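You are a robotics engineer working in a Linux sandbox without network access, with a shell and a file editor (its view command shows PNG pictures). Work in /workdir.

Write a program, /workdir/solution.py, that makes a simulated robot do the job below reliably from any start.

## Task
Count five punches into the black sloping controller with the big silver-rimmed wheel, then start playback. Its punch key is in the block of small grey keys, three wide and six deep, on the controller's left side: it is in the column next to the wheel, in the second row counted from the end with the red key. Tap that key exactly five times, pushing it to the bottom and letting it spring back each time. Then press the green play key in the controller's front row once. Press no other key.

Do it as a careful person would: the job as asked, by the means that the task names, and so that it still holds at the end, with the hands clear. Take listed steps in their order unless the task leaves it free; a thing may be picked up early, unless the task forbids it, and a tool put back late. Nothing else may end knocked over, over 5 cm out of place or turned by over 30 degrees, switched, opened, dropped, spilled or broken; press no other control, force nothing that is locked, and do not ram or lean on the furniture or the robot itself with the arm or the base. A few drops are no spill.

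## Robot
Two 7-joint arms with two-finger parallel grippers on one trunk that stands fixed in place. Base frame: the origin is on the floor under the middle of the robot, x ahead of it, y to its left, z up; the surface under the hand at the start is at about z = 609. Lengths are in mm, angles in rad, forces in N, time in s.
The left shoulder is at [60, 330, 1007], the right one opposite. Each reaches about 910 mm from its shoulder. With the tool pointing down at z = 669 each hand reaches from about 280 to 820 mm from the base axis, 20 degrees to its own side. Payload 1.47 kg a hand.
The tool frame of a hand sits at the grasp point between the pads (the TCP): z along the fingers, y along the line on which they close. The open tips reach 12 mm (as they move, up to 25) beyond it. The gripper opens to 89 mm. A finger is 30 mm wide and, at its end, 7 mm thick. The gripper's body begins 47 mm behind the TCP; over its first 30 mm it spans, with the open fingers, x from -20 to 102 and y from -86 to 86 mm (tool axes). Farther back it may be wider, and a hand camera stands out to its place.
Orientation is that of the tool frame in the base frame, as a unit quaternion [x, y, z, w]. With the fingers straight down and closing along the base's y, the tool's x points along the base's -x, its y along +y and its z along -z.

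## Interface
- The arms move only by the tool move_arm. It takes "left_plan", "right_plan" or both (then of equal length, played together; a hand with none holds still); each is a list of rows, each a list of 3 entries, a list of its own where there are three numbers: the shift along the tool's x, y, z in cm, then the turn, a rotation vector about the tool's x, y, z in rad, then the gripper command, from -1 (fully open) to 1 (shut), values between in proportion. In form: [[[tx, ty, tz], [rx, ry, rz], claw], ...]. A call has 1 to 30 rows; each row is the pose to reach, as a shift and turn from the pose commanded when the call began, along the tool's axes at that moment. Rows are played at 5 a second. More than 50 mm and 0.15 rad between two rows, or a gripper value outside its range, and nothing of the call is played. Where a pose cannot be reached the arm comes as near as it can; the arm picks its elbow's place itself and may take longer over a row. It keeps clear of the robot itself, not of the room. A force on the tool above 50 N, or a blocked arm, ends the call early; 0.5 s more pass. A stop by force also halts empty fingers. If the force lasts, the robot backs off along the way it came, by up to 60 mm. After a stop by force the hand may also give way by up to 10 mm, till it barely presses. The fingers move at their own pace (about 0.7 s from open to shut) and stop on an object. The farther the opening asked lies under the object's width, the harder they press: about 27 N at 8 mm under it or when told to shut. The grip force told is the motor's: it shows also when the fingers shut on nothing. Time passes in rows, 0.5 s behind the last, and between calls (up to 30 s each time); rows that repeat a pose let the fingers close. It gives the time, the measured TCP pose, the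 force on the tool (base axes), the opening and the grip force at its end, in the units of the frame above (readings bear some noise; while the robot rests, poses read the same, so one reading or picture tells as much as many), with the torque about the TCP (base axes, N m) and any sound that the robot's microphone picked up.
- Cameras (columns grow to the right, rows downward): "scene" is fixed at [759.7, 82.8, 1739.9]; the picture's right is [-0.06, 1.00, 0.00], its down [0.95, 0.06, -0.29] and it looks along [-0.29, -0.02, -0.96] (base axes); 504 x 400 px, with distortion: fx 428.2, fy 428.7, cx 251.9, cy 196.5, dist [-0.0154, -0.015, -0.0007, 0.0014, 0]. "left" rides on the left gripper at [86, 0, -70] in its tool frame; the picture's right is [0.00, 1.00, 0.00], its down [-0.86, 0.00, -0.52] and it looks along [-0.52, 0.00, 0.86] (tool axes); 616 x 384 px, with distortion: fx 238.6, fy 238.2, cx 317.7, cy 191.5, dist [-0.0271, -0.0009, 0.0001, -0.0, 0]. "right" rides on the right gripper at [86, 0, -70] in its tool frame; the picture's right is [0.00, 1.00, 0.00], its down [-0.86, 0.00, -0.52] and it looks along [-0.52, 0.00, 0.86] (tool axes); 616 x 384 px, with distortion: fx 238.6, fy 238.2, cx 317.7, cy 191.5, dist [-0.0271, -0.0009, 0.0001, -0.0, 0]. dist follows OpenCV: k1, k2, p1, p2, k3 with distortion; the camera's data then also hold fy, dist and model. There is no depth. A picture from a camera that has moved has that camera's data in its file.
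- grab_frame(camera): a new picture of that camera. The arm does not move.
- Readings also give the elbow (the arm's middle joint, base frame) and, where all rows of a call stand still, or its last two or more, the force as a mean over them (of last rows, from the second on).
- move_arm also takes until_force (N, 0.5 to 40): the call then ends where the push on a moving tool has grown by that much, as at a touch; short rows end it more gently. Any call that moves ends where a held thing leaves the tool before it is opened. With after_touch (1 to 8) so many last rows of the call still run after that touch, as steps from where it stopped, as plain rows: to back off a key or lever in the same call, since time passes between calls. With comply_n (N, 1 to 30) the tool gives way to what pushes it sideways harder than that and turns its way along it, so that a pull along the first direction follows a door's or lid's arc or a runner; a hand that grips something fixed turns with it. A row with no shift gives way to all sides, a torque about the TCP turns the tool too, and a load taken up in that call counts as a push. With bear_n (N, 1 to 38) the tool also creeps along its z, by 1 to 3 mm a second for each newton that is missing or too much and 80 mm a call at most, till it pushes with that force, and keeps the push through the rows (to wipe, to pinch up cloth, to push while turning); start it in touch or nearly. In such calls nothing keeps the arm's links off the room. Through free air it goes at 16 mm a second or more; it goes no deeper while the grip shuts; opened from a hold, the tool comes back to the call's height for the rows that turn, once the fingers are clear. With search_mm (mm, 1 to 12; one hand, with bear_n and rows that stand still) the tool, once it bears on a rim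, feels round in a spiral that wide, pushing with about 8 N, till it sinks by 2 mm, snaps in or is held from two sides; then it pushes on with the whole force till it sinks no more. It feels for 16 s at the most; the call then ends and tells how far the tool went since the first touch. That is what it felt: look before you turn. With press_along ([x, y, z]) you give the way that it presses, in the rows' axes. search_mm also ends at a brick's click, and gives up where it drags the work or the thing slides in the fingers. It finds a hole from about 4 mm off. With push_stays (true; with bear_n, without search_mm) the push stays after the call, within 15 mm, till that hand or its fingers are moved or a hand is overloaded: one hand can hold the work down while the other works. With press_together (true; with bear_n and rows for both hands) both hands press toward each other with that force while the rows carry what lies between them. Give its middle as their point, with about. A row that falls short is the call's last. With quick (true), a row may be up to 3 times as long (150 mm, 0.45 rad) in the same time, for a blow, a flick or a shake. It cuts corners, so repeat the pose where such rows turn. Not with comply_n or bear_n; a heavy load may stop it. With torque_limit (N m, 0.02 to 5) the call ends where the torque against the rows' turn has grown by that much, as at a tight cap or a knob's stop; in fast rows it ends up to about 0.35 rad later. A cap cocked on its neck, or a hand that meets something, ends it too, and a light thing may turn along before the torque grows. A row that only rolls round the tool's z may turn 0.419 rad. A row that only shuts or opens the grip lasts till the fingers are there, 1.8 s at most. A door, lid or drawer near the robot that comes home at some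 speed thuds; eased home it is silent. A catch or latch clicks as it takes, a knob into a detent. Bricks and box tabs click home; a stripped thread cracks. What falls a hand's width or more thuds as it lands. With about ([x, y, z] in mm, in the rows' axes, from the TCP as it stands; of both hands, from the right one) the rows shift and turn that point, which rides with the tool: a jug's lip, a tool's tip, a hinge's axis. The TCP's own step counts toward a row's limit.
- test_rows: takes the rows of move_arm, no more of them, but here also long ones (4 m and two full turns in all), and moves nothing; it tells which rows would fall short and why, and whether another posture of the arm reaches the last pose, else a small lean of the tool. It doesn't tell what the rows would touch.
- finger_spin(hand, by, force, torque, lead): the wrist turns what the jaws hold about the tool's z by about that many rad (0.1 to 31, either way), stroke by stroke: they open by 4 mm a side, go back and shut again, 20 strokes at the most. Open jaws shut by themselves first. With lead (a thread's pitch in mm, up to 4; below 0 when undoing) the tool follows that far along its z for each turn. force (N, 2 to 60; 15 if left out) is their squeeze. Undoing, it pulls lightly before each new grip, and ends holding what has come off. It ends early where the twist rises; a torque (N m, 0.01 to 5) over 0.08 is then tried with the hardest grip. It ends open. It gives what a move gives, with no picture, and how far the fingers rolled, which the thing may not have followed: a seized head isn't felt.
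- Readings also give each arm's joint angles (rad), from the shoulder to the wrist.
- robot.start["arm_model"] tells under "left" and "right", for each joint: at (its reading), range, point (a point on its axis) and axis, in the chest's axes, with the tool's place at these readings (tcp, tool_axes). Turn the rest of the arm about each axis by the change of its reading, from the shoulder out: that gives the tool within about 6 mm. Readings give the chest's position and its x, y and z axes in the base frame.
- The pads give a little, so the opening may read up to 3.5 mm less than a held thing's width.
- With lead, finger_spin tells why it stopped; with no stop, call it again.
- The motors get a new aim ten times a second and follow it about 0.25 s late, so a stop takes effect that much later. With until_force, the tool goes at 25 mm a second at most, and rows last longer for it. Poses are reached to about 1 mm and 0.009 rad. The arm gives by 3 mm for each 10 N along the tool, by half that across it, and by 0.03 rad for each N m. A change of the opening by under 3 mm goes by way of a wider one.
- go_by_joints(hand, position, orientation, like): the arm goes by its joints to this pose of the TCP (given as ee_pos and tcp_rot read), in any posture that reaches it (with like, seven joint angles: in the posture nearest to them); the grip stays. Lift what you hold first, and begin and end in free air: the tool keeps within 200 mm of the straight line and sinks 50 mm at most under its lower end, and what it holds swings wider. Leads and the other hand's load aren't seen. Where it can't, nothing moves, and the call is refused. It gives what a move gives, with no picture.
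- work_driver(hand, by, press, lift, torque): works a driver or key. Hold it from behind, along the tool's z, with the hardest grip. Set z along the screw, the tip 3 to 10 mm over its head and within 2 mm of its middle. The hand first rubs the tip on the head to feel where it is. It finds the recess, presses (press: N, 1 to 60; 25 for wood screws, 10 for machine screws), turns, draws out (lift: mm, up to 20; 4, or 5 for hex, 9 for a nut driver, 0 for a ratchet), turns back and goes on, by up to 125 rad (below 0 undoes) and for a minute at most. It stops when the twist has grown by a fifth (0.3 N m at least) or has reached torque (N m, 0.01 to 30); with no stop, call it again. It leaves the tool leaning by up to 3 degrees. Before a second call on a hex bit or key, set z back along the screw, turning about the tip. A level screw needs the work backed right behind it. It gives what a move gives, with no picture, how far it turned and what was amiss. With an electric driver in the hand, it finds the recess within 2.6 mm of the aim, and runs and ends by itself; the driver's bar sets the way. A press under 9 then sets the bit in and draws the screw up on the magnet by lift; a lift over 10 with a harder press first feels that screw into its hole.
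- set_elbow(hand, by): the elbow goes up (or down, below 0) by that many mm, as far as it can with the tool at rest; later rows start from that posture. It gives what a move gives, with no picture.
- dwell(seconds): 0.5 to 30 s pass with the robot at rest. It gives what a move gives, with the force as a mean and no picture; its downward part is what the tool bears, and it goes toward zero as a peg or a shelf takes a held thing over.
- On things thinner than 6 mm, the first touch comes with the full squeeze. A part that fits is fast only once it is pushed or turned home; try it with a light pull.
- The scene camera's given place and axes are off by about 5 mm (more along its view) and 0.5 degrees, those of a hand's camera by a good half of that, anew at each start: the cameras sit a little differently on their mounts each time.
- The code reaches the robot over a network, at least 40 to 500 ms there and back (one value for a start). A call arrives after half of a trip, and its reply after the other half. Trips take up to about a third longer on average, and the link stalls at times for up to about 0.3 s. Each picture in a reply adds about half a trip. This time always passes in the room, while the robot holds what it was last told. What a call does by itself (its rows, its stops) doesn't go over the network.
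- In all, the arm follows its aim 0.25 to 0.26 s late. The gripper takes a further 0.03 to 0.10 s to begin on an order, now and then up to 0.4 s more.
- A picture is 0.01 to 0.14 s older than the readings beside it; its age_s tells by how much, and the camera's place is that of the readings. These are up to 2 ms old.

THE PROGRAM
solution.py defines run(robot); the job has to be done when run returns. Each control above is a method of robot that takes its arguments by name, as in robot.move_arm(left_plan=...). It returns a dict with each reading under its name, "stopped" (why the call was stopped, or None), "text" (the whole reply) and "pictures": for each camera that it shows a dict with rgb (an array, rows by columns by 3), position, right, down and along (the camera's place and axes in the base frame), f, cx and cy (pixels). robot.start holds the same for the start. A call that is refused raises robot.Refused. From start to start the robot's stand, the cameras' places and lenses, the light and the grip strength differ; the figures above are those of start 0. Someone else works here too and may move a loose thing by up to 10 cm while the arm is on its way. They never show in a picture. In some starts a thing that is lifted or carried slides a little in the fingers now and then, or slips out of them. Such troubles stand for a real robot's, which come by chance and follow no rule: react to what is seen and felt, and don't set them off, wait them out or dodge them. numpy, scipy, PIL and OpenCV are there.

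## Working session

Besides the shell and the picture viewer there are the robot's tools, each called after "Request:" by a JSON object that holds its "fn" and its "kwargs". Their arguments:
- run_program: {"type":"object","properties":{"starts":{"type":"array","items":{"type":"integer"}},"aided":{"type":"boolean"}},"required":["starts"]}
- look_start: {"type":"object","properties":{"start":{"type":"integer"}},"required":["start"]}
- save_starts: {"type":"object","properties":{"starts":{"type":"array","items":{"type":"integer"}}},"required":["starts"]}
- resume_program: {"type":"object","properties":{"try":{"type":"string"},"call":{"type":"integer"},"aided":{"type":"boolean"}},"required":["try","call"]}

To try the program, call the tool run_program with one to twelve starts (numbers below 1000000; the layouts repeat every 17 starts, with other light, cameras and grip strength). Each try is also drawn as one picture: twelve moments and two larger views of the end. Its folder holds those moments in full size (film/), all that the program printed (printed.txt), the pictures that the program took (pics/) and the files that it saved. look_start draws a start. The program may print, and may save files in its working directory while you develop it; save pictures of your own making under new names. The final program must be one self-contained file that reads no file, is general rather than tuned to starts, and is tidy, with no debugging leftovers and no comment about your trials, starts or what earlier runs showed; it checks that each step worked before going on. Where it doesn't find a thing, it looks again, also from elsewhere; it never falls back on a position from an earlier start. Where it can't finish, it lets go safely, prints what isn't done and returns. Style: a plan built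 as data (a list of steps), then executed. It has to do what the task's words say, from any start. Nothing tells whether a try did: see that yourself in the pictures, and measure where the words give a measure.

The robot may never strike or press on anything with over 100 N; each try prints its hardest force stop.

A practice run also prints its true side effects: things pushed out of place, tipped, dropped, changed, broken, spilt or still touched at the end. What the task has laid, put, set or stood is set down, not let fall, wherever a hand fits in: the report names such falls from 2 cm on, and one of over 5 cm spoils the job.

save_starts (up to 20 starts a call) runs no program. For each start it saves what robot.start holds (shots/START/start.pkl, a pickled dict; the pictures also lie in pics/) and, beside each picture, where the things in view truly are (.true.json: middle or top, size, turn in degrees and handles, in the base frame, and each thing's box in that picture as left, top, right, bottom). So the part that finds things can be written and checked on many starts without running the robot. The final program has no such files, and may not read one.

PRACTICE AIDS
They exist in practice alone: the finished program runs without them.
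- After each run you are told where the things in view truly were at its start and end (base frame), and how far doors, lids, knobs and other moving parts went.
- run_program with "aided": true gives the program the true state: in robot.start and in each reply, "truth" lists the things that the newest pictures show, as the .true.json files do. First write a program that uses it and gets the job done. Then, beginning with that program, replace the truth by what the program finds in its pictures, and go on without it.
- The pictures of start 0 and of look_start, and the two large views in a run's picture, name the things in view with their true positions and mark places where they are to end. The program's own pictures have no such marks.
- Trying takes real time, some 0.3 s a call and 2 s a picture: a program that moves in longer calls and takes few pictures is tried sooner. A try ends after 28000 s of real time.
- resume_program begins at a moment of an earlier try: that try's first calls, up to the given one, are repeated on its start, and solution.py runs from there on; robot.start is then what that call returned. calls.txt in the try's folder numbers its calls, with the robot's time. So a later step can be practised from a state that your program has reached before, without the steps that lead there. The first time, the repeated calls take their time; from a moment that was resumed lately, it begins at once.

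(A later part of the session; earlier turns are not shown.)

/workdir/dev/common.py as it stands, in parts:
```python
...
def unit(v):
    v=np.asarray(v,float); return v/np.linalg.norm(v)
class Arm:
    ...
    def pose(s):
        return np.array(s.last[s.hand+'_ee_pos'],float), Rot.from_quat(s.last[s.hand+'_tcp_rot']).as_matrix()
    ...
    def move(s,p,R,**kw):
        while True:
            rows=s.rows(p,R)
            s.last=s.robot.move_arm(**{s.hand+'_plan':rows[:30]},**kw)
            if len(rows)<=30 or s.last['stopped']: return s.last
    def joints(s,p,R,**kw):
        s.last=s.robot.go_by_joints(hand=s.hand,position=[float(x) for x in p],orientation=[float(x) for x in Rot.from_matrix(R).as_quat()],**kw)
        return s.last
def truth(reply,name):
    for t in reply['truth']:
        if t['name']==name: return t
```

View /workdir/runs/003_start0/film.png

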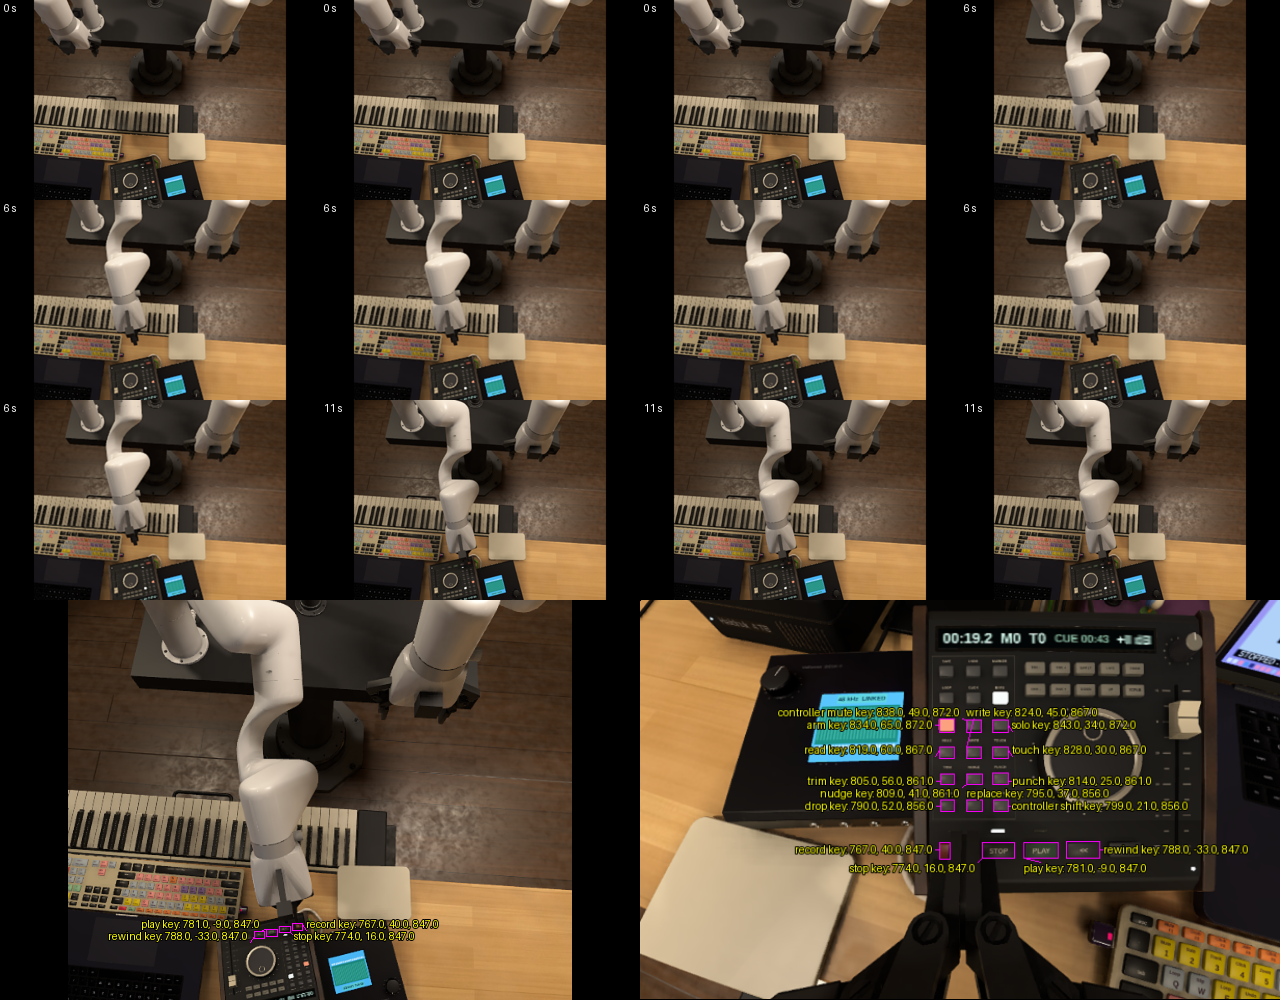

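```bash
cd /workdir; python3 -c "
import cv2,numpy as np,pickle
log=pickle.load(open('runs/003_start0/log.pkl','rb'))
for r in log: print(list(r['pictures'].keys()), r['stopped'])
print(log[-1].keys()); print({k:v for k,v in log[-1]['pictures']['right'].items() if k!='rgb'})
im=cv2.imread('runs/003_start0/pics/009_right.png')
c=im[0:384,230:600]
c=cv2.resize(c,None,fx=3.2,fy=3.2,interpolation=cv2.INTER_CUBIC)
c=np.clip((c/255.)**0.55*255,0,255).astype(np.uint8)
cv2.imwrite('pics/z.png',c)
"
```

```text
[] None
[] None
[] None
[] None
[] None
['right'] None
dict_keys(['stopped', 'text', 'taken', 'truth', 'pictures'])
{'position': array([ 747.5,   28.3, 1003.4]), 'right': array([ 0.2709, -0.9626, -0.0031]), 'down': array([-0.9129, -0.2559, -0.318 ]), 'along': array([ 0.3053,  0.089 , -0.9481]), 'f': 238.6, 'cx': 317.7, 'cy': 191.5, 'fy': 238.2, 'dist': array([-0.0271, -0.0009,  0.0001, -0.    ,  0.    ]), 'model': 'radial', 'age_s': 0.115}
```

View /workdir/pics/z.png

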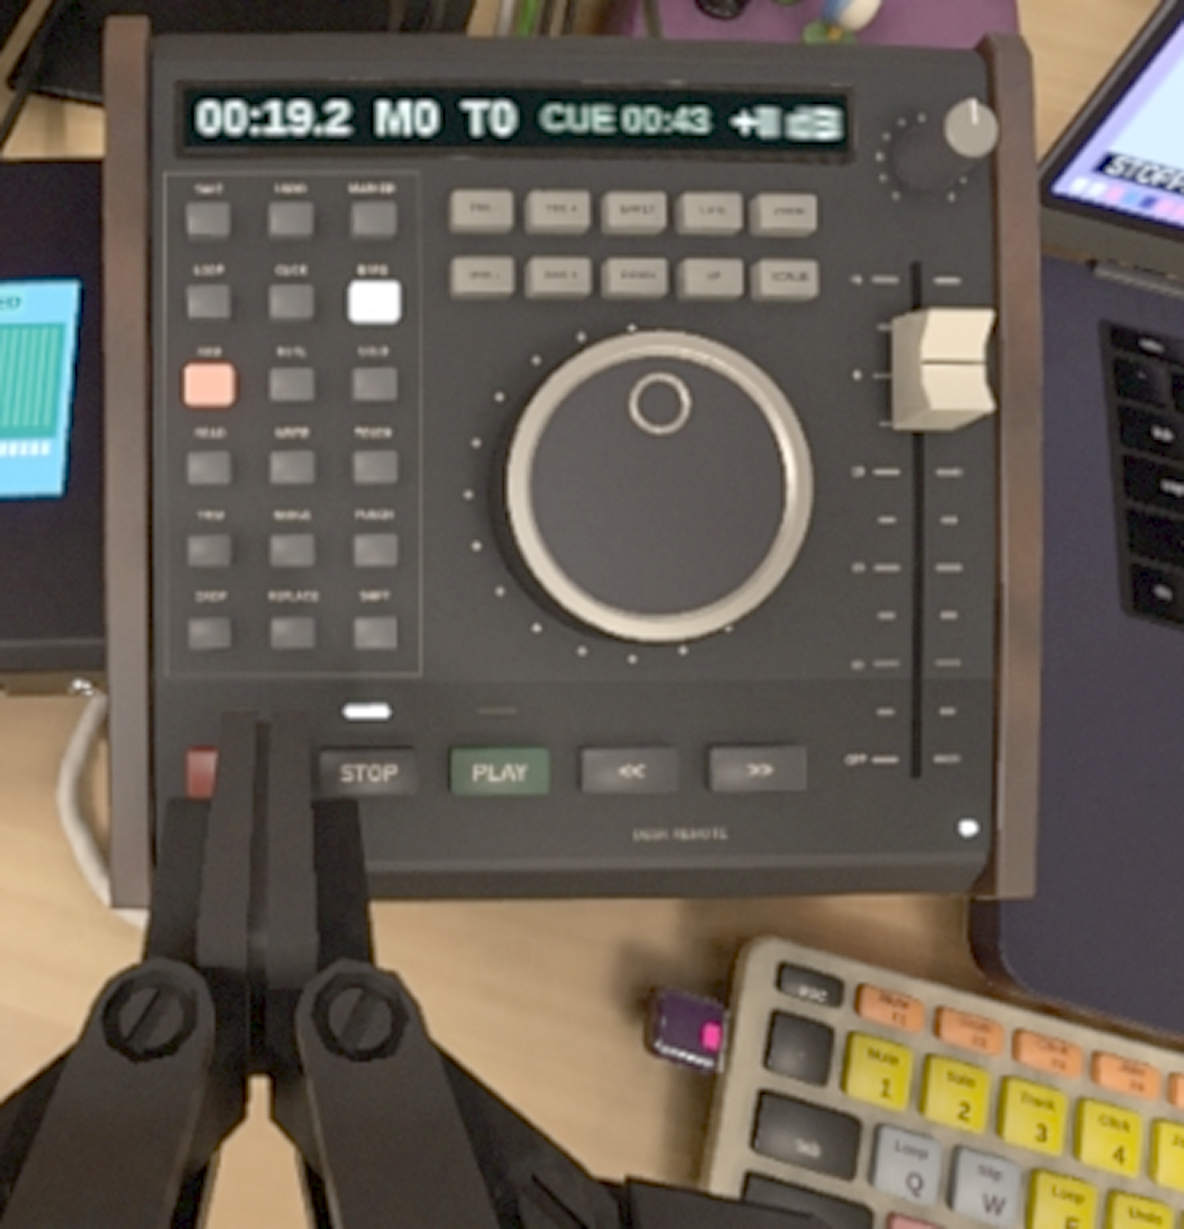

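```bash
cd /workdir; cat dev/common.py > solution.py; cat >> solution.py <<'EOF'
def run(robot):
    r=Arm(robot,'right'); l=Arm(robot,'left'); log=[]
    r.claw=1.0
    r.last=robot.move_arm(right_plan=[[[0,0,0],[0,0,0],1.0]]*2)
    def fr(z,x):
        z=unit(z); x=unit(np.array(x)-z*np.dot(x,z)); return np.c_[x,np.cross(z,x),z]
    l.joints([600,150,1100],fr([0.2,-1,0],[0,0,1]))
    R=fr([1,0,-0.3],[0,0,1])
    r.joints([620,-60,1150],R)
    l.last=r.last
    l.move(np.array([600,70,1100.]),fr([0.2,-1,0],[0,0,1]))
    r.last=l.last
    for roll in (0,0.8,1.57):
        rep=r.move(np.array([620,10,1160.]),R@Rot.from_rotvec([0,0,roll]).as_matrix())
        print(rep['stopped'],rep['right_ee_pos'],rep['left_ee_pos'])
        robot.dwell(seconds=0.5)
        log.append((rep,robot.grab_frame(camera='left')['pictures']['left']))
    pickle.dump(log,open('log.pkl','wb'))
EOF
```

```text
(no output)
```

Request:
{"fn": "run_program", "kwargs": {"starts": [0]}}

```text
start 0: the program ran to its end; ended at 21 s after 13 calls; force stops 0; side effects: none; picture: runs/004_start0/film.png
truly, at the start (base frame, mm): play key middle [781.0, -9.0, 847.0], slid to -0.0 (shut 0.0, open 2.0); space key middle [670.0, -230.0, 789.0], slid to -0.0 (shut 0.0, open 2.0); alt key middle [671.0, -159.0, 789.0], slid to -0.0 (shut 0.0, open 2.0); meta key middle [671.0, -133.0, 789.0], slid to -0.0 (shut 0.0, open 2.0); alt key middle [669.0, -300.0, 789.0], slid to -0.0 (shut 0.0, open 2.0); letter b key middle [690.0, -221.0, 791.0], slid to -0.0 (shut 0.0, open 2.0); letter v key middle [690.0, -203.0, 791.0], slid to -0.0 (shut 0.0, open 2.0); letter n key middle [690.0, -240.0, 791.0], slid to -0.0 (shut 0.0, open 2.0); letter c key middle [690.0, -184.0, 791.0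], slid to -0.0 (shut 0.0, open 2.0); letter m key middle [689.0, -259.0, 791.0], slid to -0.0 (shut 0.0, open 2.0); ctrl key middle [671.0, -107.0, 789.0], slid to -0.0 (shut 0.0, open 2.0); menu key middle [669.0, -326.0, 789.0], slid to -0.0 (shut 0.0, open 2.0); letter x key middle [690.0, -165.0, 791.0], slid to -0.0 (shut 0.0, open 2.0); comma key middle [689.0, -278.0, 791.0], slid to -0.0 (shut 0.0, open 2.0); letter z key middle [691.0, -146.0, 791.0], slid to -0.0 (shut 0.0, open 2.0); full stop key middle [689.0, -297.0, 791.0], slid to -0.0 (shut 0.0, open 2.0)
truly, at the end (base frame, mm): punch key middle [814.0, 25.0, 861.0], slid to -0.0 (shut 0.0, open 2.0); play key middle [781.0, -9.0, 847.0], slid to -0.0 (shut 0.0, open 2.0); record key middle [767.0, 40.0, 847.0], slid to -0.0 (shut 0.0, open 2.0); drop key middle [790.0, 52.0, 856.0], slid to -0.0 (shut 0.0, open 2.0); stop key middle [774.0, 16.0, 847.0], slid to -0.0 (shut 0.0, open 2.0); replace key middle [795.0, 37.0, 856.0], slid to -0.0 (shut 0.0, open 2.0); trim key middle [805.0, 56.0, 861.0], slid to -0.0 (shut 0.0, open 2.0); controller shift key middle [799.0, 21.0, 856.0], slid to -0.0 (shut 0.0, open 2.0); nudge key middle [809.0, 41.0, 861.0], slid to -0.0 (shut 0.0, open 2.0); read key middle [819.0, 60.0, 867.0], slid to -0.0 (shut 0.0, open 2.0); write key middle [824.0, 45.0, 867.0], slid to -0.0 (shut 0.0, open 2.0); arm key middle [834.0, 65.0, 872.0], slid to -0.0 (shut 0.0, open 2.0); touch key middle [828.0, 30.0, 867.0], slid to -0.0 (shut 0.0, open 2.0); controller mute key middle [838.0, 49.0, 872.0], slid to -0.0 (shut 0.0, open 2.0); rewind key middle [788.0, -33.0, 847.0], slid to -0.0 (shut 0.0, open 2.0); loop key middle [848.0, 69.0, 877.0], slid to -0.0 (shut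 0.0, open 2.0)
truly, parts that move: play key slides from 0 (shut) to 2 (open) mm: -0 at the start, -0 to -0 on the way, -0 at the end; space key slides from 0 (shut) to 2 (open) mm: -0 at the start, -0 to -0 on the way, -0 at the end; alt key slides from 0 (shut) to 2 (open) mm: -0 at the start, -0 to -0 on the way, -0 at the end; meta key slides from 0 (shut) to 2 (open) mm: -0 at the start, -0 to -0 on the way, -0 at the end; letter b key slides from 0 (shut) to 2 (open) mm: -0 at the start, -0 to -0 on the way, -0 at the end; letter v key slides from 0 (shut) to 2 (open) mm: -0 at the start, -0 to -0 on the way, -0 at the end; letter n key slides from 0 (shut) to 2 (open) mm: -0 at the start, -0 to -0 on the way, -0 at the end; letter c key slides from 0 (shut) to 2 (open) mm: -0 at the start, -0 to -0 on the way, -0 at the end
None [620.7, 10.6, 1159.8] [600.5, 68.0, 1101.4]
None [620.0, 9.9, 1159.9] [600.6, 67.9, 1101.4]
None [619.7, 8.8, 1160.5] [600.6, 67.8, 1101.4]
```

```bash
cd /workdir; cat > dev/cam.py <<'EOF'
import numpy as np, cv2
def project(c,P):
    P=np.atleast_2d(P)-c['position']; z=P@c['along']; x=P@c['right']/z; y=P@c['down']/z
    k1,k2,p1,p2,k3=c['dist']; r=x*x+y*y; s=1+k1*r+k2*r*r+k3*r**3
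    xd=x*s+2*p1*x*y+p2*(r+2*x*x); yd=y*s+p1*(r+2*y*y)+2*p2*x*y
    return np.c_[c['f']*xd+c['cx'],c['fy']*yd+c['cy']]
EOF
python3 -c "
import sys; sys.path.insert(0,'dev')
import cv2,numpy as np,pickle
from cam import *
from scipy.spatial.transform import Rotation as Rot
log=pickle.load(open('runs/004_start0/log.pkl','rb'))
out=[]
for rep,c in log:
    p=np.array(rep['right_ee_pos']);R=Rot.from_quat(rep['right_tcp_rot']).as_matrix()
    im=c['rgb'][:,:,::-1]; q=project(c,p)[0]; x0=int(q[0])-50;y0=max(0,int(q[1])-70)
    S=4
    cr=cv2.resize(im[y0:y0+150,x0:x0+150],None,fx=S,fy=S,interpolation=cv2.INTER_CUBIC)
    cr=np.clip((cr/255.)**0.5*255,0,255).astype(np.uint8); c2=cr.copy()
    for z in (0,12,25):
        pts=project(c,p+np.array([[15,7,z],[15,-7,z],[-15,-7,z],[-15,7,z]])@R.T)
        pts=(pts-[x0,y0]+.5)*S-.5
        cv2.polylines(c2,[pts.round().astype(np.int32)],True,(0,255,255),1)
    out.append(np.vstack([cr,c2]))
cv2.imwrite('pics/z.png',np.hstack(out))
"
```

```text
(no output)
```

View /workdir/pics/z.png

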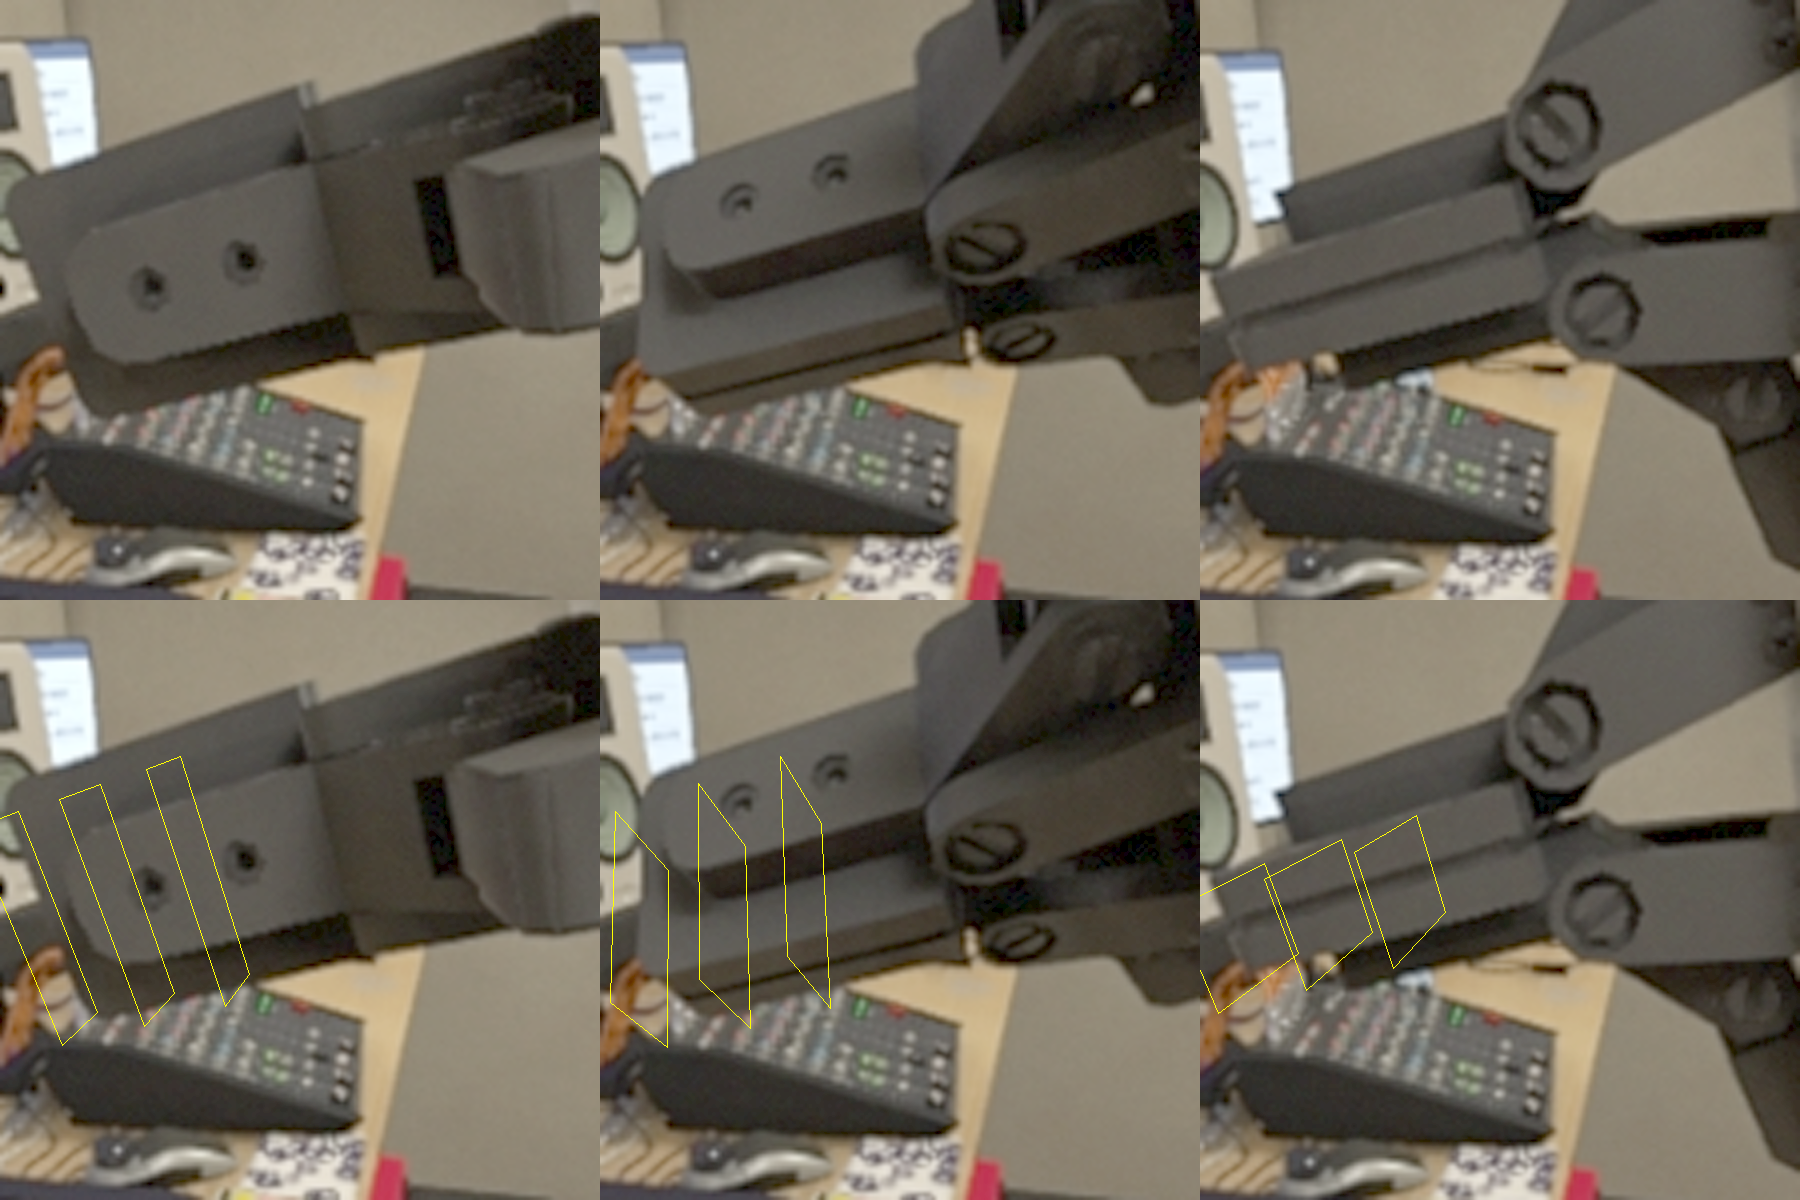

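```bash
cd /workdir; cat dev/common.py > solution.py; cat >> solution.py <<'EOF'
def run(robot):
    n=unit([-0.325,-0.091,0.94]); u=-unit(np.cross([0,0,1],n))
    if u[1]>0: u=-u
    v=np.cross(n,u)
    punch=np.array([813.6,25.3,861.3])+n*1.7
    a=np.radians(30)
    z=-n*np.cos(a)+v*np.sin(a); x=v*np.cos(a)+n*np.sin(a); R=np.c_[x,u,z]
    TIP=np.array([-13.5,0,22.])
    arm=Arm(robot,'right'); log=[]
    arm.claw=1.0
    arm.last=robot.move_arm(right_plan=[[[0,0,0],[0,0,0],1.0]]*2)
    arm.joints(punch+n*150-v*90,R)
    arm.move(punch+n*50-v*50,R)
    log.append(robot.grab_frame(camera='right'))
    def show(tag):
        r=arm.last; p,Rm=arm.pose(); t=p+Rm@TIP-punch
        f=np.array(r.get('right_mean force',r['right_wrist_force']))
        B=np.array([u,v,n])
        keys={q['name']:q['now'] for q in r['truth'] if abs(q.get('now',0))>0.01}
        extra=[l for l in r['text'].split('\n') if not l.startswith(('left','right','chest','time'))]
        print(tag,np.round(B@t,2),np.round(B@f,2),np.round(Rot.from_matrix(R.T@Rm).as_rotvec(),3),keys,r['stopped'],extra)
        return f@n
    for i in range(3):
        arm.move(punch+n*6-R@TIP,R); show('hover')
    for i in range(3):
        arm.last=robot.move_arm(right_plan=[[[0,0,0],[0,0,0],1.0]]*3); show('still')
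    d=R.T@(-n)*0.05
    k=0
    for i in range(28):
        arm.last=robot.move_arm(right_plan=[[list(d),[0,0,0],1.0]]*5); k+=1
        if show('down%d'%k)>9: break
    log.append(robot.grab_frame(camera='right'))
    for i in range(k):
        arm.last=robot.move_arm(right_plan=[[list(-d),[0,0,0],1.0]]*5); k-=1
        show('up%d'%k)
    arm.move(punch+n*50-v*50,R)
    log.append(robot.grab_frame(camera='right'))
    pickle.dump(log,open('log.pkl','wb'))
EOF
```

```text
(no output)
```

Request:
{"fn": "run_program", "kwargs": {"starts": [0], "aided": true}}

```text
start 0: the program ran to its end; ended at 112 s after 67 calls; force stops 0; side effects: none; picture: runs/005_start0/film.png
truly, at the start (base frame, mm): play key middle [781.0, -9.0, 847.0], slid to -0.0 (shut 0.0, open 2.0); space key middle [670.0, -230.0, 789.0], slid to -0.0 (shut 0.0, open 2.0); alt key middle [671.0, -159.0, 789.0], slid to -0.0 (shut 0.0, open 2.0); meta key middle [671.0, -133.0, 789.0], slid to -0.0 (shut 0.0, open 2.0); alt key middle [669.0, -300.0, 789.0], slid to -0.0 (shut 0.0, open 2.0); letter b key middle [690.0, -221.0, 791.0], slid to -0.0 (shut 0.0, open 2.0); letter v key middle [690.0, -203.0, 791.0], slid to -0.0 (shut 0.0, open 2.0); letter n key middle [690.0, -240.0, 791.0], slid to -0.0 (shut 0.0, open 2.0); letter c key middle [690.0, -184.0, 791.0], slid to -0.0 (shut 0.0, open 2.0); letter m key middle [689.0, -259.0, 791.0], slid to -0.0 (shut 0.0, open 2.0); ctrl key middle [671.0, -107.0, 789.0], slid to -0.0 (shut 0.0, open 2.0); menu key middle [669.0, -326.0, 789.0], slid to -0.0 (shut 0.0, open 2.0); letter x key middle [690.0, -165.0, 791.0], slid to -0.0 (shut 0.0, open 2.0); comma key middle [689.0, -278.0, 791.0], slid to -0.0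 (shut 0.0, open 2.0); letter z key middle [691.0, -146.0, 791.0], slid to -0.0 (shut 0.0, open 2.0); full stop key middle [689.0, -297.0, 791.0], slid to -0.0 (shut 0.0, open 2.0)
truly, at the end (base frame, mm): punch key middle [815.0, 26.0, 861.0], slid to -0.0 (shut 0.0, open 2.0); play key middle [782.0, -8.0, 847.0], slid to -0.0 (shut 0.0, open 2.0); stop key middle [775.0, 16.0, 847.0], slid to -0.0 (shut 0.0, open 2.0); record key middle [768.0, 41.0, 847.0], slid to -0.0 (shut 0.0, open 2.0); controller shift key middle [800.0, 22.0, 856.0], slid to -0.0 (shut 0.0, open 2.0); replace key middle [796.0, 37.0, 856.0], slid to -0.0 (shut 0.0, open 2.0); drop key middle [791.0, 53.0, 856.0], slid to -0.0 (shut 0.0, open 2.0); rewind key middle [789.0, -33.0, 847.0], slid to -0.0 (shut 0.0, open 2.0); nudge key middle [810.0, 41.0, 861.0], slid to -0.0 (shut 0.0, open 2.0); trim key middle [806.0, 57.0, 861.0], slid to -0.0 (shut 0.0, open 2.0); touch key middle [829.0, 30.0, 867.0], slid to -0.0 (shut 0.0, open 2.0); write key middle [825.0, 45.0, 867.0], slid to -0.0 (shut 0.0, open 2.0); read key middle [820.0, 61.0, 867.0], slid to -0.0 (shut 0.0, open 2.0); forward key middle [796.0, -57.0, 847.0], slid to -0.0 (shut 0.0, open 2.0); jog wheel middle [837.0, -21.0, 870.0], turned to -0.0 degrees (shut 0.0, open 360.0); solo key middle [844.0, 34.0, 872.0], slid to -0.0 (shut 0.0, open 2.0)
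truly, parts that move: play key slides from 0 (shut) to 2 (open) mm: -0 at the start, -0 to -0 on the way, -0 at the end; space key slides from 0 (shut) to 2 (open) mm: -0 at the start, -0 to -0 on the way, -0 at the end; alt key slides from 0 (shut) to 2 (open) mm: -0 at the start, -0 to -0 on the way, -0 at the end; meta key slides from 0 (shut) to 2 (open) mm: -0 at the start, -0 to -0 on the way, -0 at the end; letter b key slides from 0 (shut) to 2 (open) mm: -0 at the start, -0 to -0 on the way, -0 at the end; letter v key slides from 0 (shut) to 2 (open) mm: -0 at the start, -0 to -0 on the way, -0 at the end; letter n key slides from 0 (shut) to 2 (open) mm: -0 at the start, -0 to -0 on the way, -0 at the end; letter c key slides from 0 (shut) to 2 (open) mm: -0 at the start, -0 to -0 on the way, -0 at the end
  0.004 -0.001] {'punch key': 1.5} None []
down24 [-0.15  0.9   0.33] [-0.25 -2.55  7.65] [-0.009  0.004 -0.001] {'punch key': 1.5} None []
down25 [-0.12  0.96  0.2 ] [-0.15 -2.75  8.79] [-0.009  0.004 -0.001] {'punch key': 1.5} None []
down26 [-0.22  0.99  0.19] [ 0.03 -2.22  8.55] [-0.009  0.004 -0.001] {'punch key': 1.5} None []
down27 [-0.14  1.07  0.16] [-0.   -2.92  9.9 ] [-0.012  0.004 -0.   ] {'punch key': 1.5} None []
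up26 [-0.16  1.17  0.13] [ 0.01 -2.7   8.83] [-0.009  0.004 -0.001] {} None []
up25 [-0.13  1.26  0.09] [ 0.02 -2.47  8.78] [-0.009  0.004 -0.001] {} None []
up24 [-0.11  1.24  0.22] [-0.2  -0.22  6.25] [-0.012  0.006 -0.001] {} None []
up23 [-0.08  1.33  0.19] [-0.23  0.11  6.55] [-0.012  0.006 -0.001] {} None []
up22 [-0.19  1.31  0.18] [-0.03  0.3   5.25] [-0.012  0.004 -0.   ] {} None []
up21 [-0.19  1.31  0.18] [0.03 0.38 5.46] [-0.012  0.004 -0.   ] {} None []
up20 [-0.24  1.35  0.27] [0.12 0.08 4.46] [-0.01   0.004  0.   ] {} None []
up19 [-0.24  1.35  0.27] [-0.08  0.16  4.22] [-0.01   0.004  0.   ] {} None []
up18 [-0.    0.88  0.34] [-0.31  1.71  3.51] [-0.012  0.004 -0.   ] {} None []
up17 [0.09 0.18 0.69] [-0.04  1.36  2.42] [-0.012  0.003 -0.   ] {} None []
up16 [0.09 0.18 0.69] [-0.2   1.5   2.45] [-0.012  0.003 -0.   ] {} None []
up15 [0.04 0.15 0.68] [0.56 0.38 2.58] [-0.014  0.001 -0.001] {} None []
up14 [0.04 0.15 0.68] [0.74 0.31 2.75] [-0.014  0.001 -0.001] {} None []
up13 [0.04 0.15 0.68] [1.02 0.64 2.68] [-0.014  0.001 -0.001] {} None []
up12 [-0.14 -0.02  1.15] [0.18 0.1  1.26] [-0.009 -0.001 -0.001] {} None []
up11 [0.15 0.   1.46] [-0.04  0.05  0.81] [-0.009 -0.001 -0.001] {} None []
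up10 [ 0.12 -0.02  1.68] [-0.05  0.05  0.86] [-0.009 -0.001 -0.001] {} None []
up9 [0.02 0.31 2.52] [ 0.07  0.24 -0.  ] [-0.009 -0.001 -0.001] {} None []
up8 [0.02 0.31 2.52] [-0.04  0.05 -0.08] [-0.009 -0.001 -0.001] {} None []
up7 [-0.33  0.12  3.55] [ 0.07 -0.03  0.02] [-0.009 -0.001 -0.001] {} None []
up6 [-0.33  0.09  3.45] [-0.02 -0.07  0.12] [-0.009 -0.001 -0.001] {} None []
up5 [-0.33  0.09  3.45] [-0.05 -0.28 -0.  ] [-0.009 -0.001 -0.001] {} None []
up4 [-0.82 -0.83  3.89] [0.   0.02 0.13] [-0.009 -0.001 -0.001] {} None []
up3 [-0.82 -0.83  3.89] [0.22 0.01 0.27] [-0.009 -0.001 -0.001] {} None []
up2 [-0.72 -0.48  4.93] [ 0.09 -0.08 -0.03] [-0.009 -0.001 -0.001] {} None []
up1 [-0.72 -0.48  4.93] [0.12 0.3  0.11] [-0.009 -0.001 -0.001] {} None []
up0 [-0.75 -0.92  6.15] [0.19 0.11 0.09] [-0.009 -0.001 -0.001] {} None []
```

```bash
cd /workdir; cat runs/005*/printed.txt; ls runs/005*/pics
```

```text
hover [-1.27 -0.04  5.34] [-1.01 -0.85 -0.44] [0.003 0.003 0.   ] {} None []
hover [ 0.13 -0.22  5.4 ] [ 0.8  -0.08  0.13] [0.003 0.003 0.   ] {} None []
hover [-0.47 -0.56  5.81] [0.12 0.17 0.26] [-0.012 -0.001  0.   ] {} None []
still [-0.42 -0.62  5.72] [-0.14 -0.13 -0.18] [-0.009 -0.001 -0.001] {} None []
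still [-0.42 -0.62  5.72] [ 0.17 -0.01  0.03] [-0.009 -0.001 -0.001] {} None []
still [-0.42 -0.62  5.72] [-0.12 -0.13  0.04] [-0.009 -0.001 -0.001] {} None []
down1 [-0.42 -0.62  5.72] [ 0.06 -0.24 -0.54] [-0.009 -0.001 -0.001] {} None []
down2 [-0.37 -0.74  4.81] [-0.1  -0.38 -0.14] [-0.009 -0.001 -0.001] {} None []
down3 [-1.28  0.41  4.5 ] [-0.24  0.09  0.11] [-0.009 -0.001 -0.001] {} None []
down4 [-1.09 -0.04  3.39] [0.14 0.02 0.  ] [-0.009 -0.001 -0.001] {} None []
down5 [-0.22 -0.27  3.47] [ 0.19  0.04 -0.02] [-0.009 -0.001 -0.001] {} None []
down6 [-0.22 -0.27  3.47] [-0.04  0.32  0.01] [-0.009 -0.001 -0.001] {} None []
down7 [-0.22 -0.27  3.47] [ 0.06 -0.03 -0.01] [-0.009 -0.001 -0.001] {} None []
down8 [-0.32 -0.52  2.71] [-0.33 -0.29  0.3 ] [-0.009 -0.001 -0.001] {} None []
down9 [-0.32 -0.52  2.71] [ 0.18 -0.28  0.05] [-0.009 -0.001 -0.001] {} None []
down10 [-0.19 -0.61  2.12] [0.09 0.39 0.83] [-0.009  0.001 -0.001] {'punch key': 0.6} None []
down11 [-0.19 -0.61  2.12] [-0.08  0.53  0.91] [-0.009  0.001 -0.001] {'punch key': 0.6} None []
down12 [-0.19 -0.91  1.28] [-0.07  1.06  1.11] [-0.009  0.001 -0.001] {'punch key': 1.2} None ['heard: click']
down13 [-0.21 -0.73  0.98] [-0.12 -1.23  2.47] [-0.009 -0.001 -0.001] {'punch key': 1.5} None []
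down14 [-0.21 -0.73  0.98] [-0.73 -1.2   2.56] [-0.009 -0.001 -0.001] {'punch key': 1.5} None []
down15 [-0.03 -0.24  0.91] [ 0.26 -1.62  3.32] [-0.012 -0.001  0.   ] {'punch key': 1.5} None []
down16 [ 0.05 -0.18  0.89] [-0.32 -2.24  4.57] [-0.009 -0.001 -0.001] {'punch key': 1.5} None []
down17 [-0.04  0.05  0.81] [ 0.44 -2.86  4.65] [-0.012 -0.001  0.   ] {'punch key': 1.5} None []
down18 [0.04 0.12 0.78] [-0.39 -1.89  4.42] [-0.009 -0.001 -0.001] {'punch key': 1.5} None []
down19 [0.04 0.12 0.78] [-0.34 -2.    4.51] [-0.009 -0.001 -0.001] {'punch key': 1.5} None []
down20 [-0.03  0.28  0.74] [-0.4  -2.26  5.43] [-0.009  0.001 -0.001] {'punch key': 1.5} None []
down21 [-0.03  0.25  0.65] [-0.25 -2.54  6.62] [-0.009  0.001 -0.001] {'punch key': 1.5} None []
down22 [-0.03  0.25  0.65] [-0.57 -2.08  6.41] [-0.009  0.001 -0.001] {'punch key': 1.5} None []
down23 [-0.15  0.9   0.33] [-0.   -3.17  7.98] [-0.009  0.004 -0.001] {'punch key': 1.5} None []
down24 [-0.15  0.9   0.33] [-0.25 -2.55  7.65] [-0.009  0.004 -0.001] {'punch key': 1.5} None []
down25 [-0.12  0.96  0.2 ] [-0.15 -2.75  8.79] [-0.009  0.004 -0.001] {'punch key': 1.5} None []
down26 [-0.22  0.99  0.19] [ 0.03 -2.22  8.55] [-0.009  0.004 -0.001] {'punch key': 1.5} None []
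down27 [-0.14  1.07  0.16] [-0.   -2.92  9.9 ] [-0.012  0.004 -0.   ] {'punch key': 1.5} None []
up26 [-0.16  1.17  0.13] [ 0.01 -2.7   8.83] [-0.009  0.004 -0.001] {} None []
up25 [-0.13  1.26  0.09] [ 0.02 -2.47  8.78] [-0.009  0.004 -0.001] {} None []
up24 [-0.11  1.24  0.22] [-0.2  -0.22  6.25] [-0.012  0.006 -0.001] {} None []
up23 [-0.08  1.33  0.19] [-0.23  0.11  6.55] [-0.012  0.006 -0.001] {} None []
up22 [-0.19  1.31  0.18] [-0.03  0.3   5.25] [-0.012  0.004 -0.   ] {} None []
up21 [-0.19  1.31  0.18] [0.03 0.38 5.46] [-0.012  0.004 -0.   ] {} None []
up20 [-0.24  1.35  0.27] [0.12 0.08 4.46] [-0.01   0.004  0.   ] {} None []
up19 [-0.24  1.35  0.27] [-0.08  0.16  4.22] [-0.01   0.004  0.   ] {} None []
up18 [-0.    0.88  0.34] [-0.31  1.71  3.51] [-0.012  0.004 -0.   ] {} None []
up17 [0.09 0.18 0.69] [-0.04  1.36  2.42] [-0.012  0.003 -0.   ] {} None []
up16 [0.09 0.18 0.69] [-0.2   1.5   2.45] [-0.012  0.003 -0.   ] {} None []
up15 [0.04 0.15 0.68] [0.56 0.38 2.58] [-0.014  0.001 -0.001] {} None []
up14 [0.04 0.15 0.68] [0.74 0.31 2.75] [-0.014  0.001 -0.001] {} None []
up13 [0.04 0.15 0.68] [1.02 0.64 2.68] [-0.014  0.001 -0.001] {} None []
up12 [-0.14 -0.02  1.15] [0.18 0.1  1.26] [-0.009 -0.001 -0.001] {} None []
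up11 [0.15 0.   1.46] [-0.04  0.05  0.81] [-0.009 -0.001 -0.001] {} None []
up10 [ 0.12 -0.02  1.68] [-0.05  0.05  0.86] [-0.009 -0.001 -0.001] {} None []
up9 [0.02 0.31 2.52] [ 0.07  0.24 -0.  ] [-0.009 -0.001 -0.001] {} None []
up8 [0.02 0.31 2.52] [-0.04  0.05 -0.08] [-0.009 -0.001 -0.001] {} None []
up7 [-0.33  0.12  3.55] [ 0.07 -0.03  0.02] [-0.009 -0.001 -0.001] {} None []
up6 [-0.33  0.09  3.45] [-0.02 -0.07  0.12] [-0.009 -0.001 -0.001] {} None []
up5 [-0.33  0.09  3.45] [-0.05 -0.28 -0.  ] [-0.009 -0.001 -0.001] {} None []
up4 [-0.82 -0.83  3.89] [0.   0.02 0.13] [-0.009 -0.001 -0.001] {} None []
up3 [-0.82 -0.83  3.89] [0.22 0.01 0.27] [-0.009 -0.001 -0.001] {} None []
up2 [-0.72 -0.48  4.93] [ 0.09 -0.08 -0.03] [-0.009 -0.001 -0.001] {} None []
up1 [-0.72 -0.48  4.93] [0.12 0.3  0.11] [-0.009 -0.001 -0.001] {} None []
up0 [-0.75 -0.92  6.15] [0.19 0.11 0.09] [-0.009 -0.001 -0.001] {} None []
000_left.json
000_left.png
000_right.json
000_right.png
000_scene.json
000_scene.png
005_right.json
005_right.png
049_right.json
049_right.png
087_right.json
087_right.png
```

```bash
cd /workdir; python3 -c "
import cv2,numpy as np
o=[]
for f in ('005','049','087'):
    im=cv2.imread(f'runs/005_start0/pics/{f}_right.png')
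    c=cv2.resize(im[0:300,200:500],None,fx=2,fy=2,interpolation=cv2.INTER_CUBIC)
    o.append(np.clip((c/255.)**0.55*255,0,255).astype(np.uint8))
cv2.imwrite('pics/z.png',np.hstack(o))
"
```

```text
(no output)
```

View /workdir/pics/z.png

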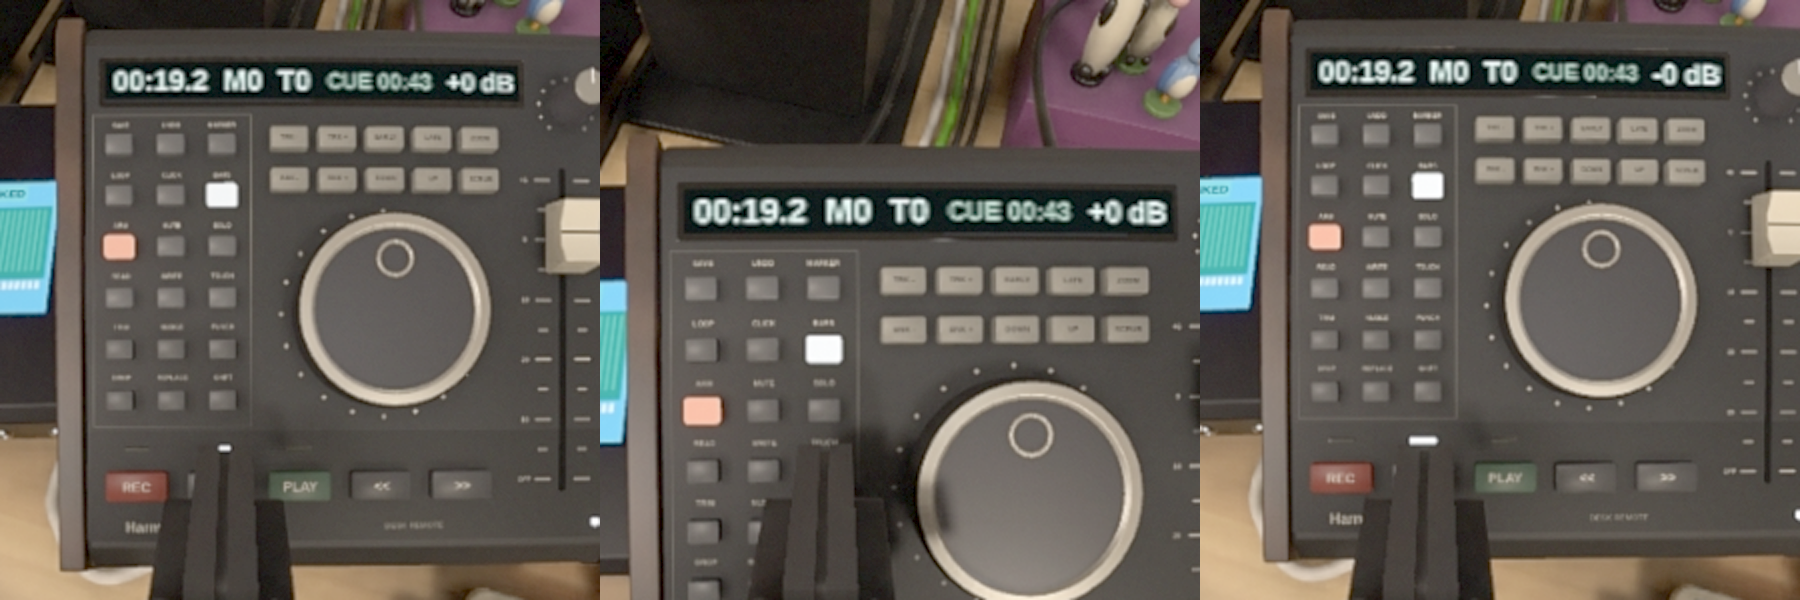

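```bash
cd /workdir; cat dev/common.py > solution.py; cat >> solution.py <<'EOF'
def run(robot):
    n=unit([-0.325,-0.091,0.94]); u=-unit(np.cross([0,0,1],n))
    if u[1]>0: u=-u
    v=np.cross(n,u); B=np.c_[u,v,n]
    punch=np.array(truth(robot.start,'play key')['centre'])+[32.6,34.3,14.3]+n*1.7
    TIP=np.array([-13.5,0,22.])
    def tool(turn,lean):
        a=np.radians(lean)
        return B@Rot.from_euler('z',turn,degrees=True).as_matrix()@np.array([[0,np.cos(a),np.sin(a)],[1,0,0],[0,np.sin(a),-np.cos(a)]]).T
    arm=Arm(robot,'right'); log=[]
    arm.claw=1.0
    dy=(300-robot.start['left_ee_pos'][1])/10
    arm.last=robot.move_arm(right_plan=[[[0,0,0],[0,0,0],1.0]]*6,left_plan=[[[0,dy*k/6,0],[0,0,0],-1] for k in range(1,7)])
    for i,(turn,lean,h) in enumerate([(0,30,140),(30,30,45),(0,48,45),(-30,30,45),(0,15,55),(0,30,45)]):
        R=tool(turn,lean)
        tip=punch+B@(np.array([15,15,h])+Rot.from_euler('z',turn,degrees=True).apply([0,-85,0]))
        r=arm.joints(tip-R@TIP,R) if i==0 else arm.move(tip-R@TIP,R)
        print(r['stopped'],np.round(arm.pose()[0]-(tip-R@TIP),1),r['right_joint angles'])
        log.append((r,robot.grab_frame(camera='right')))
    R=tool(0,30)
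    for q in ([0,0,12],[24.4,-43,12]):
        r=arm.move(punch+B@q-R@TIP,R)
        print(r['stopped'],np.round(arm.pose()[0]-(punch+B@q-R@TIP),1),r['right_joint angles'])
        log.append((r,robot.grab_frame(camera='right')))
    pickle.dump(log,open('log.pkl','wb'))
EOF
```

```text
(no output)
```

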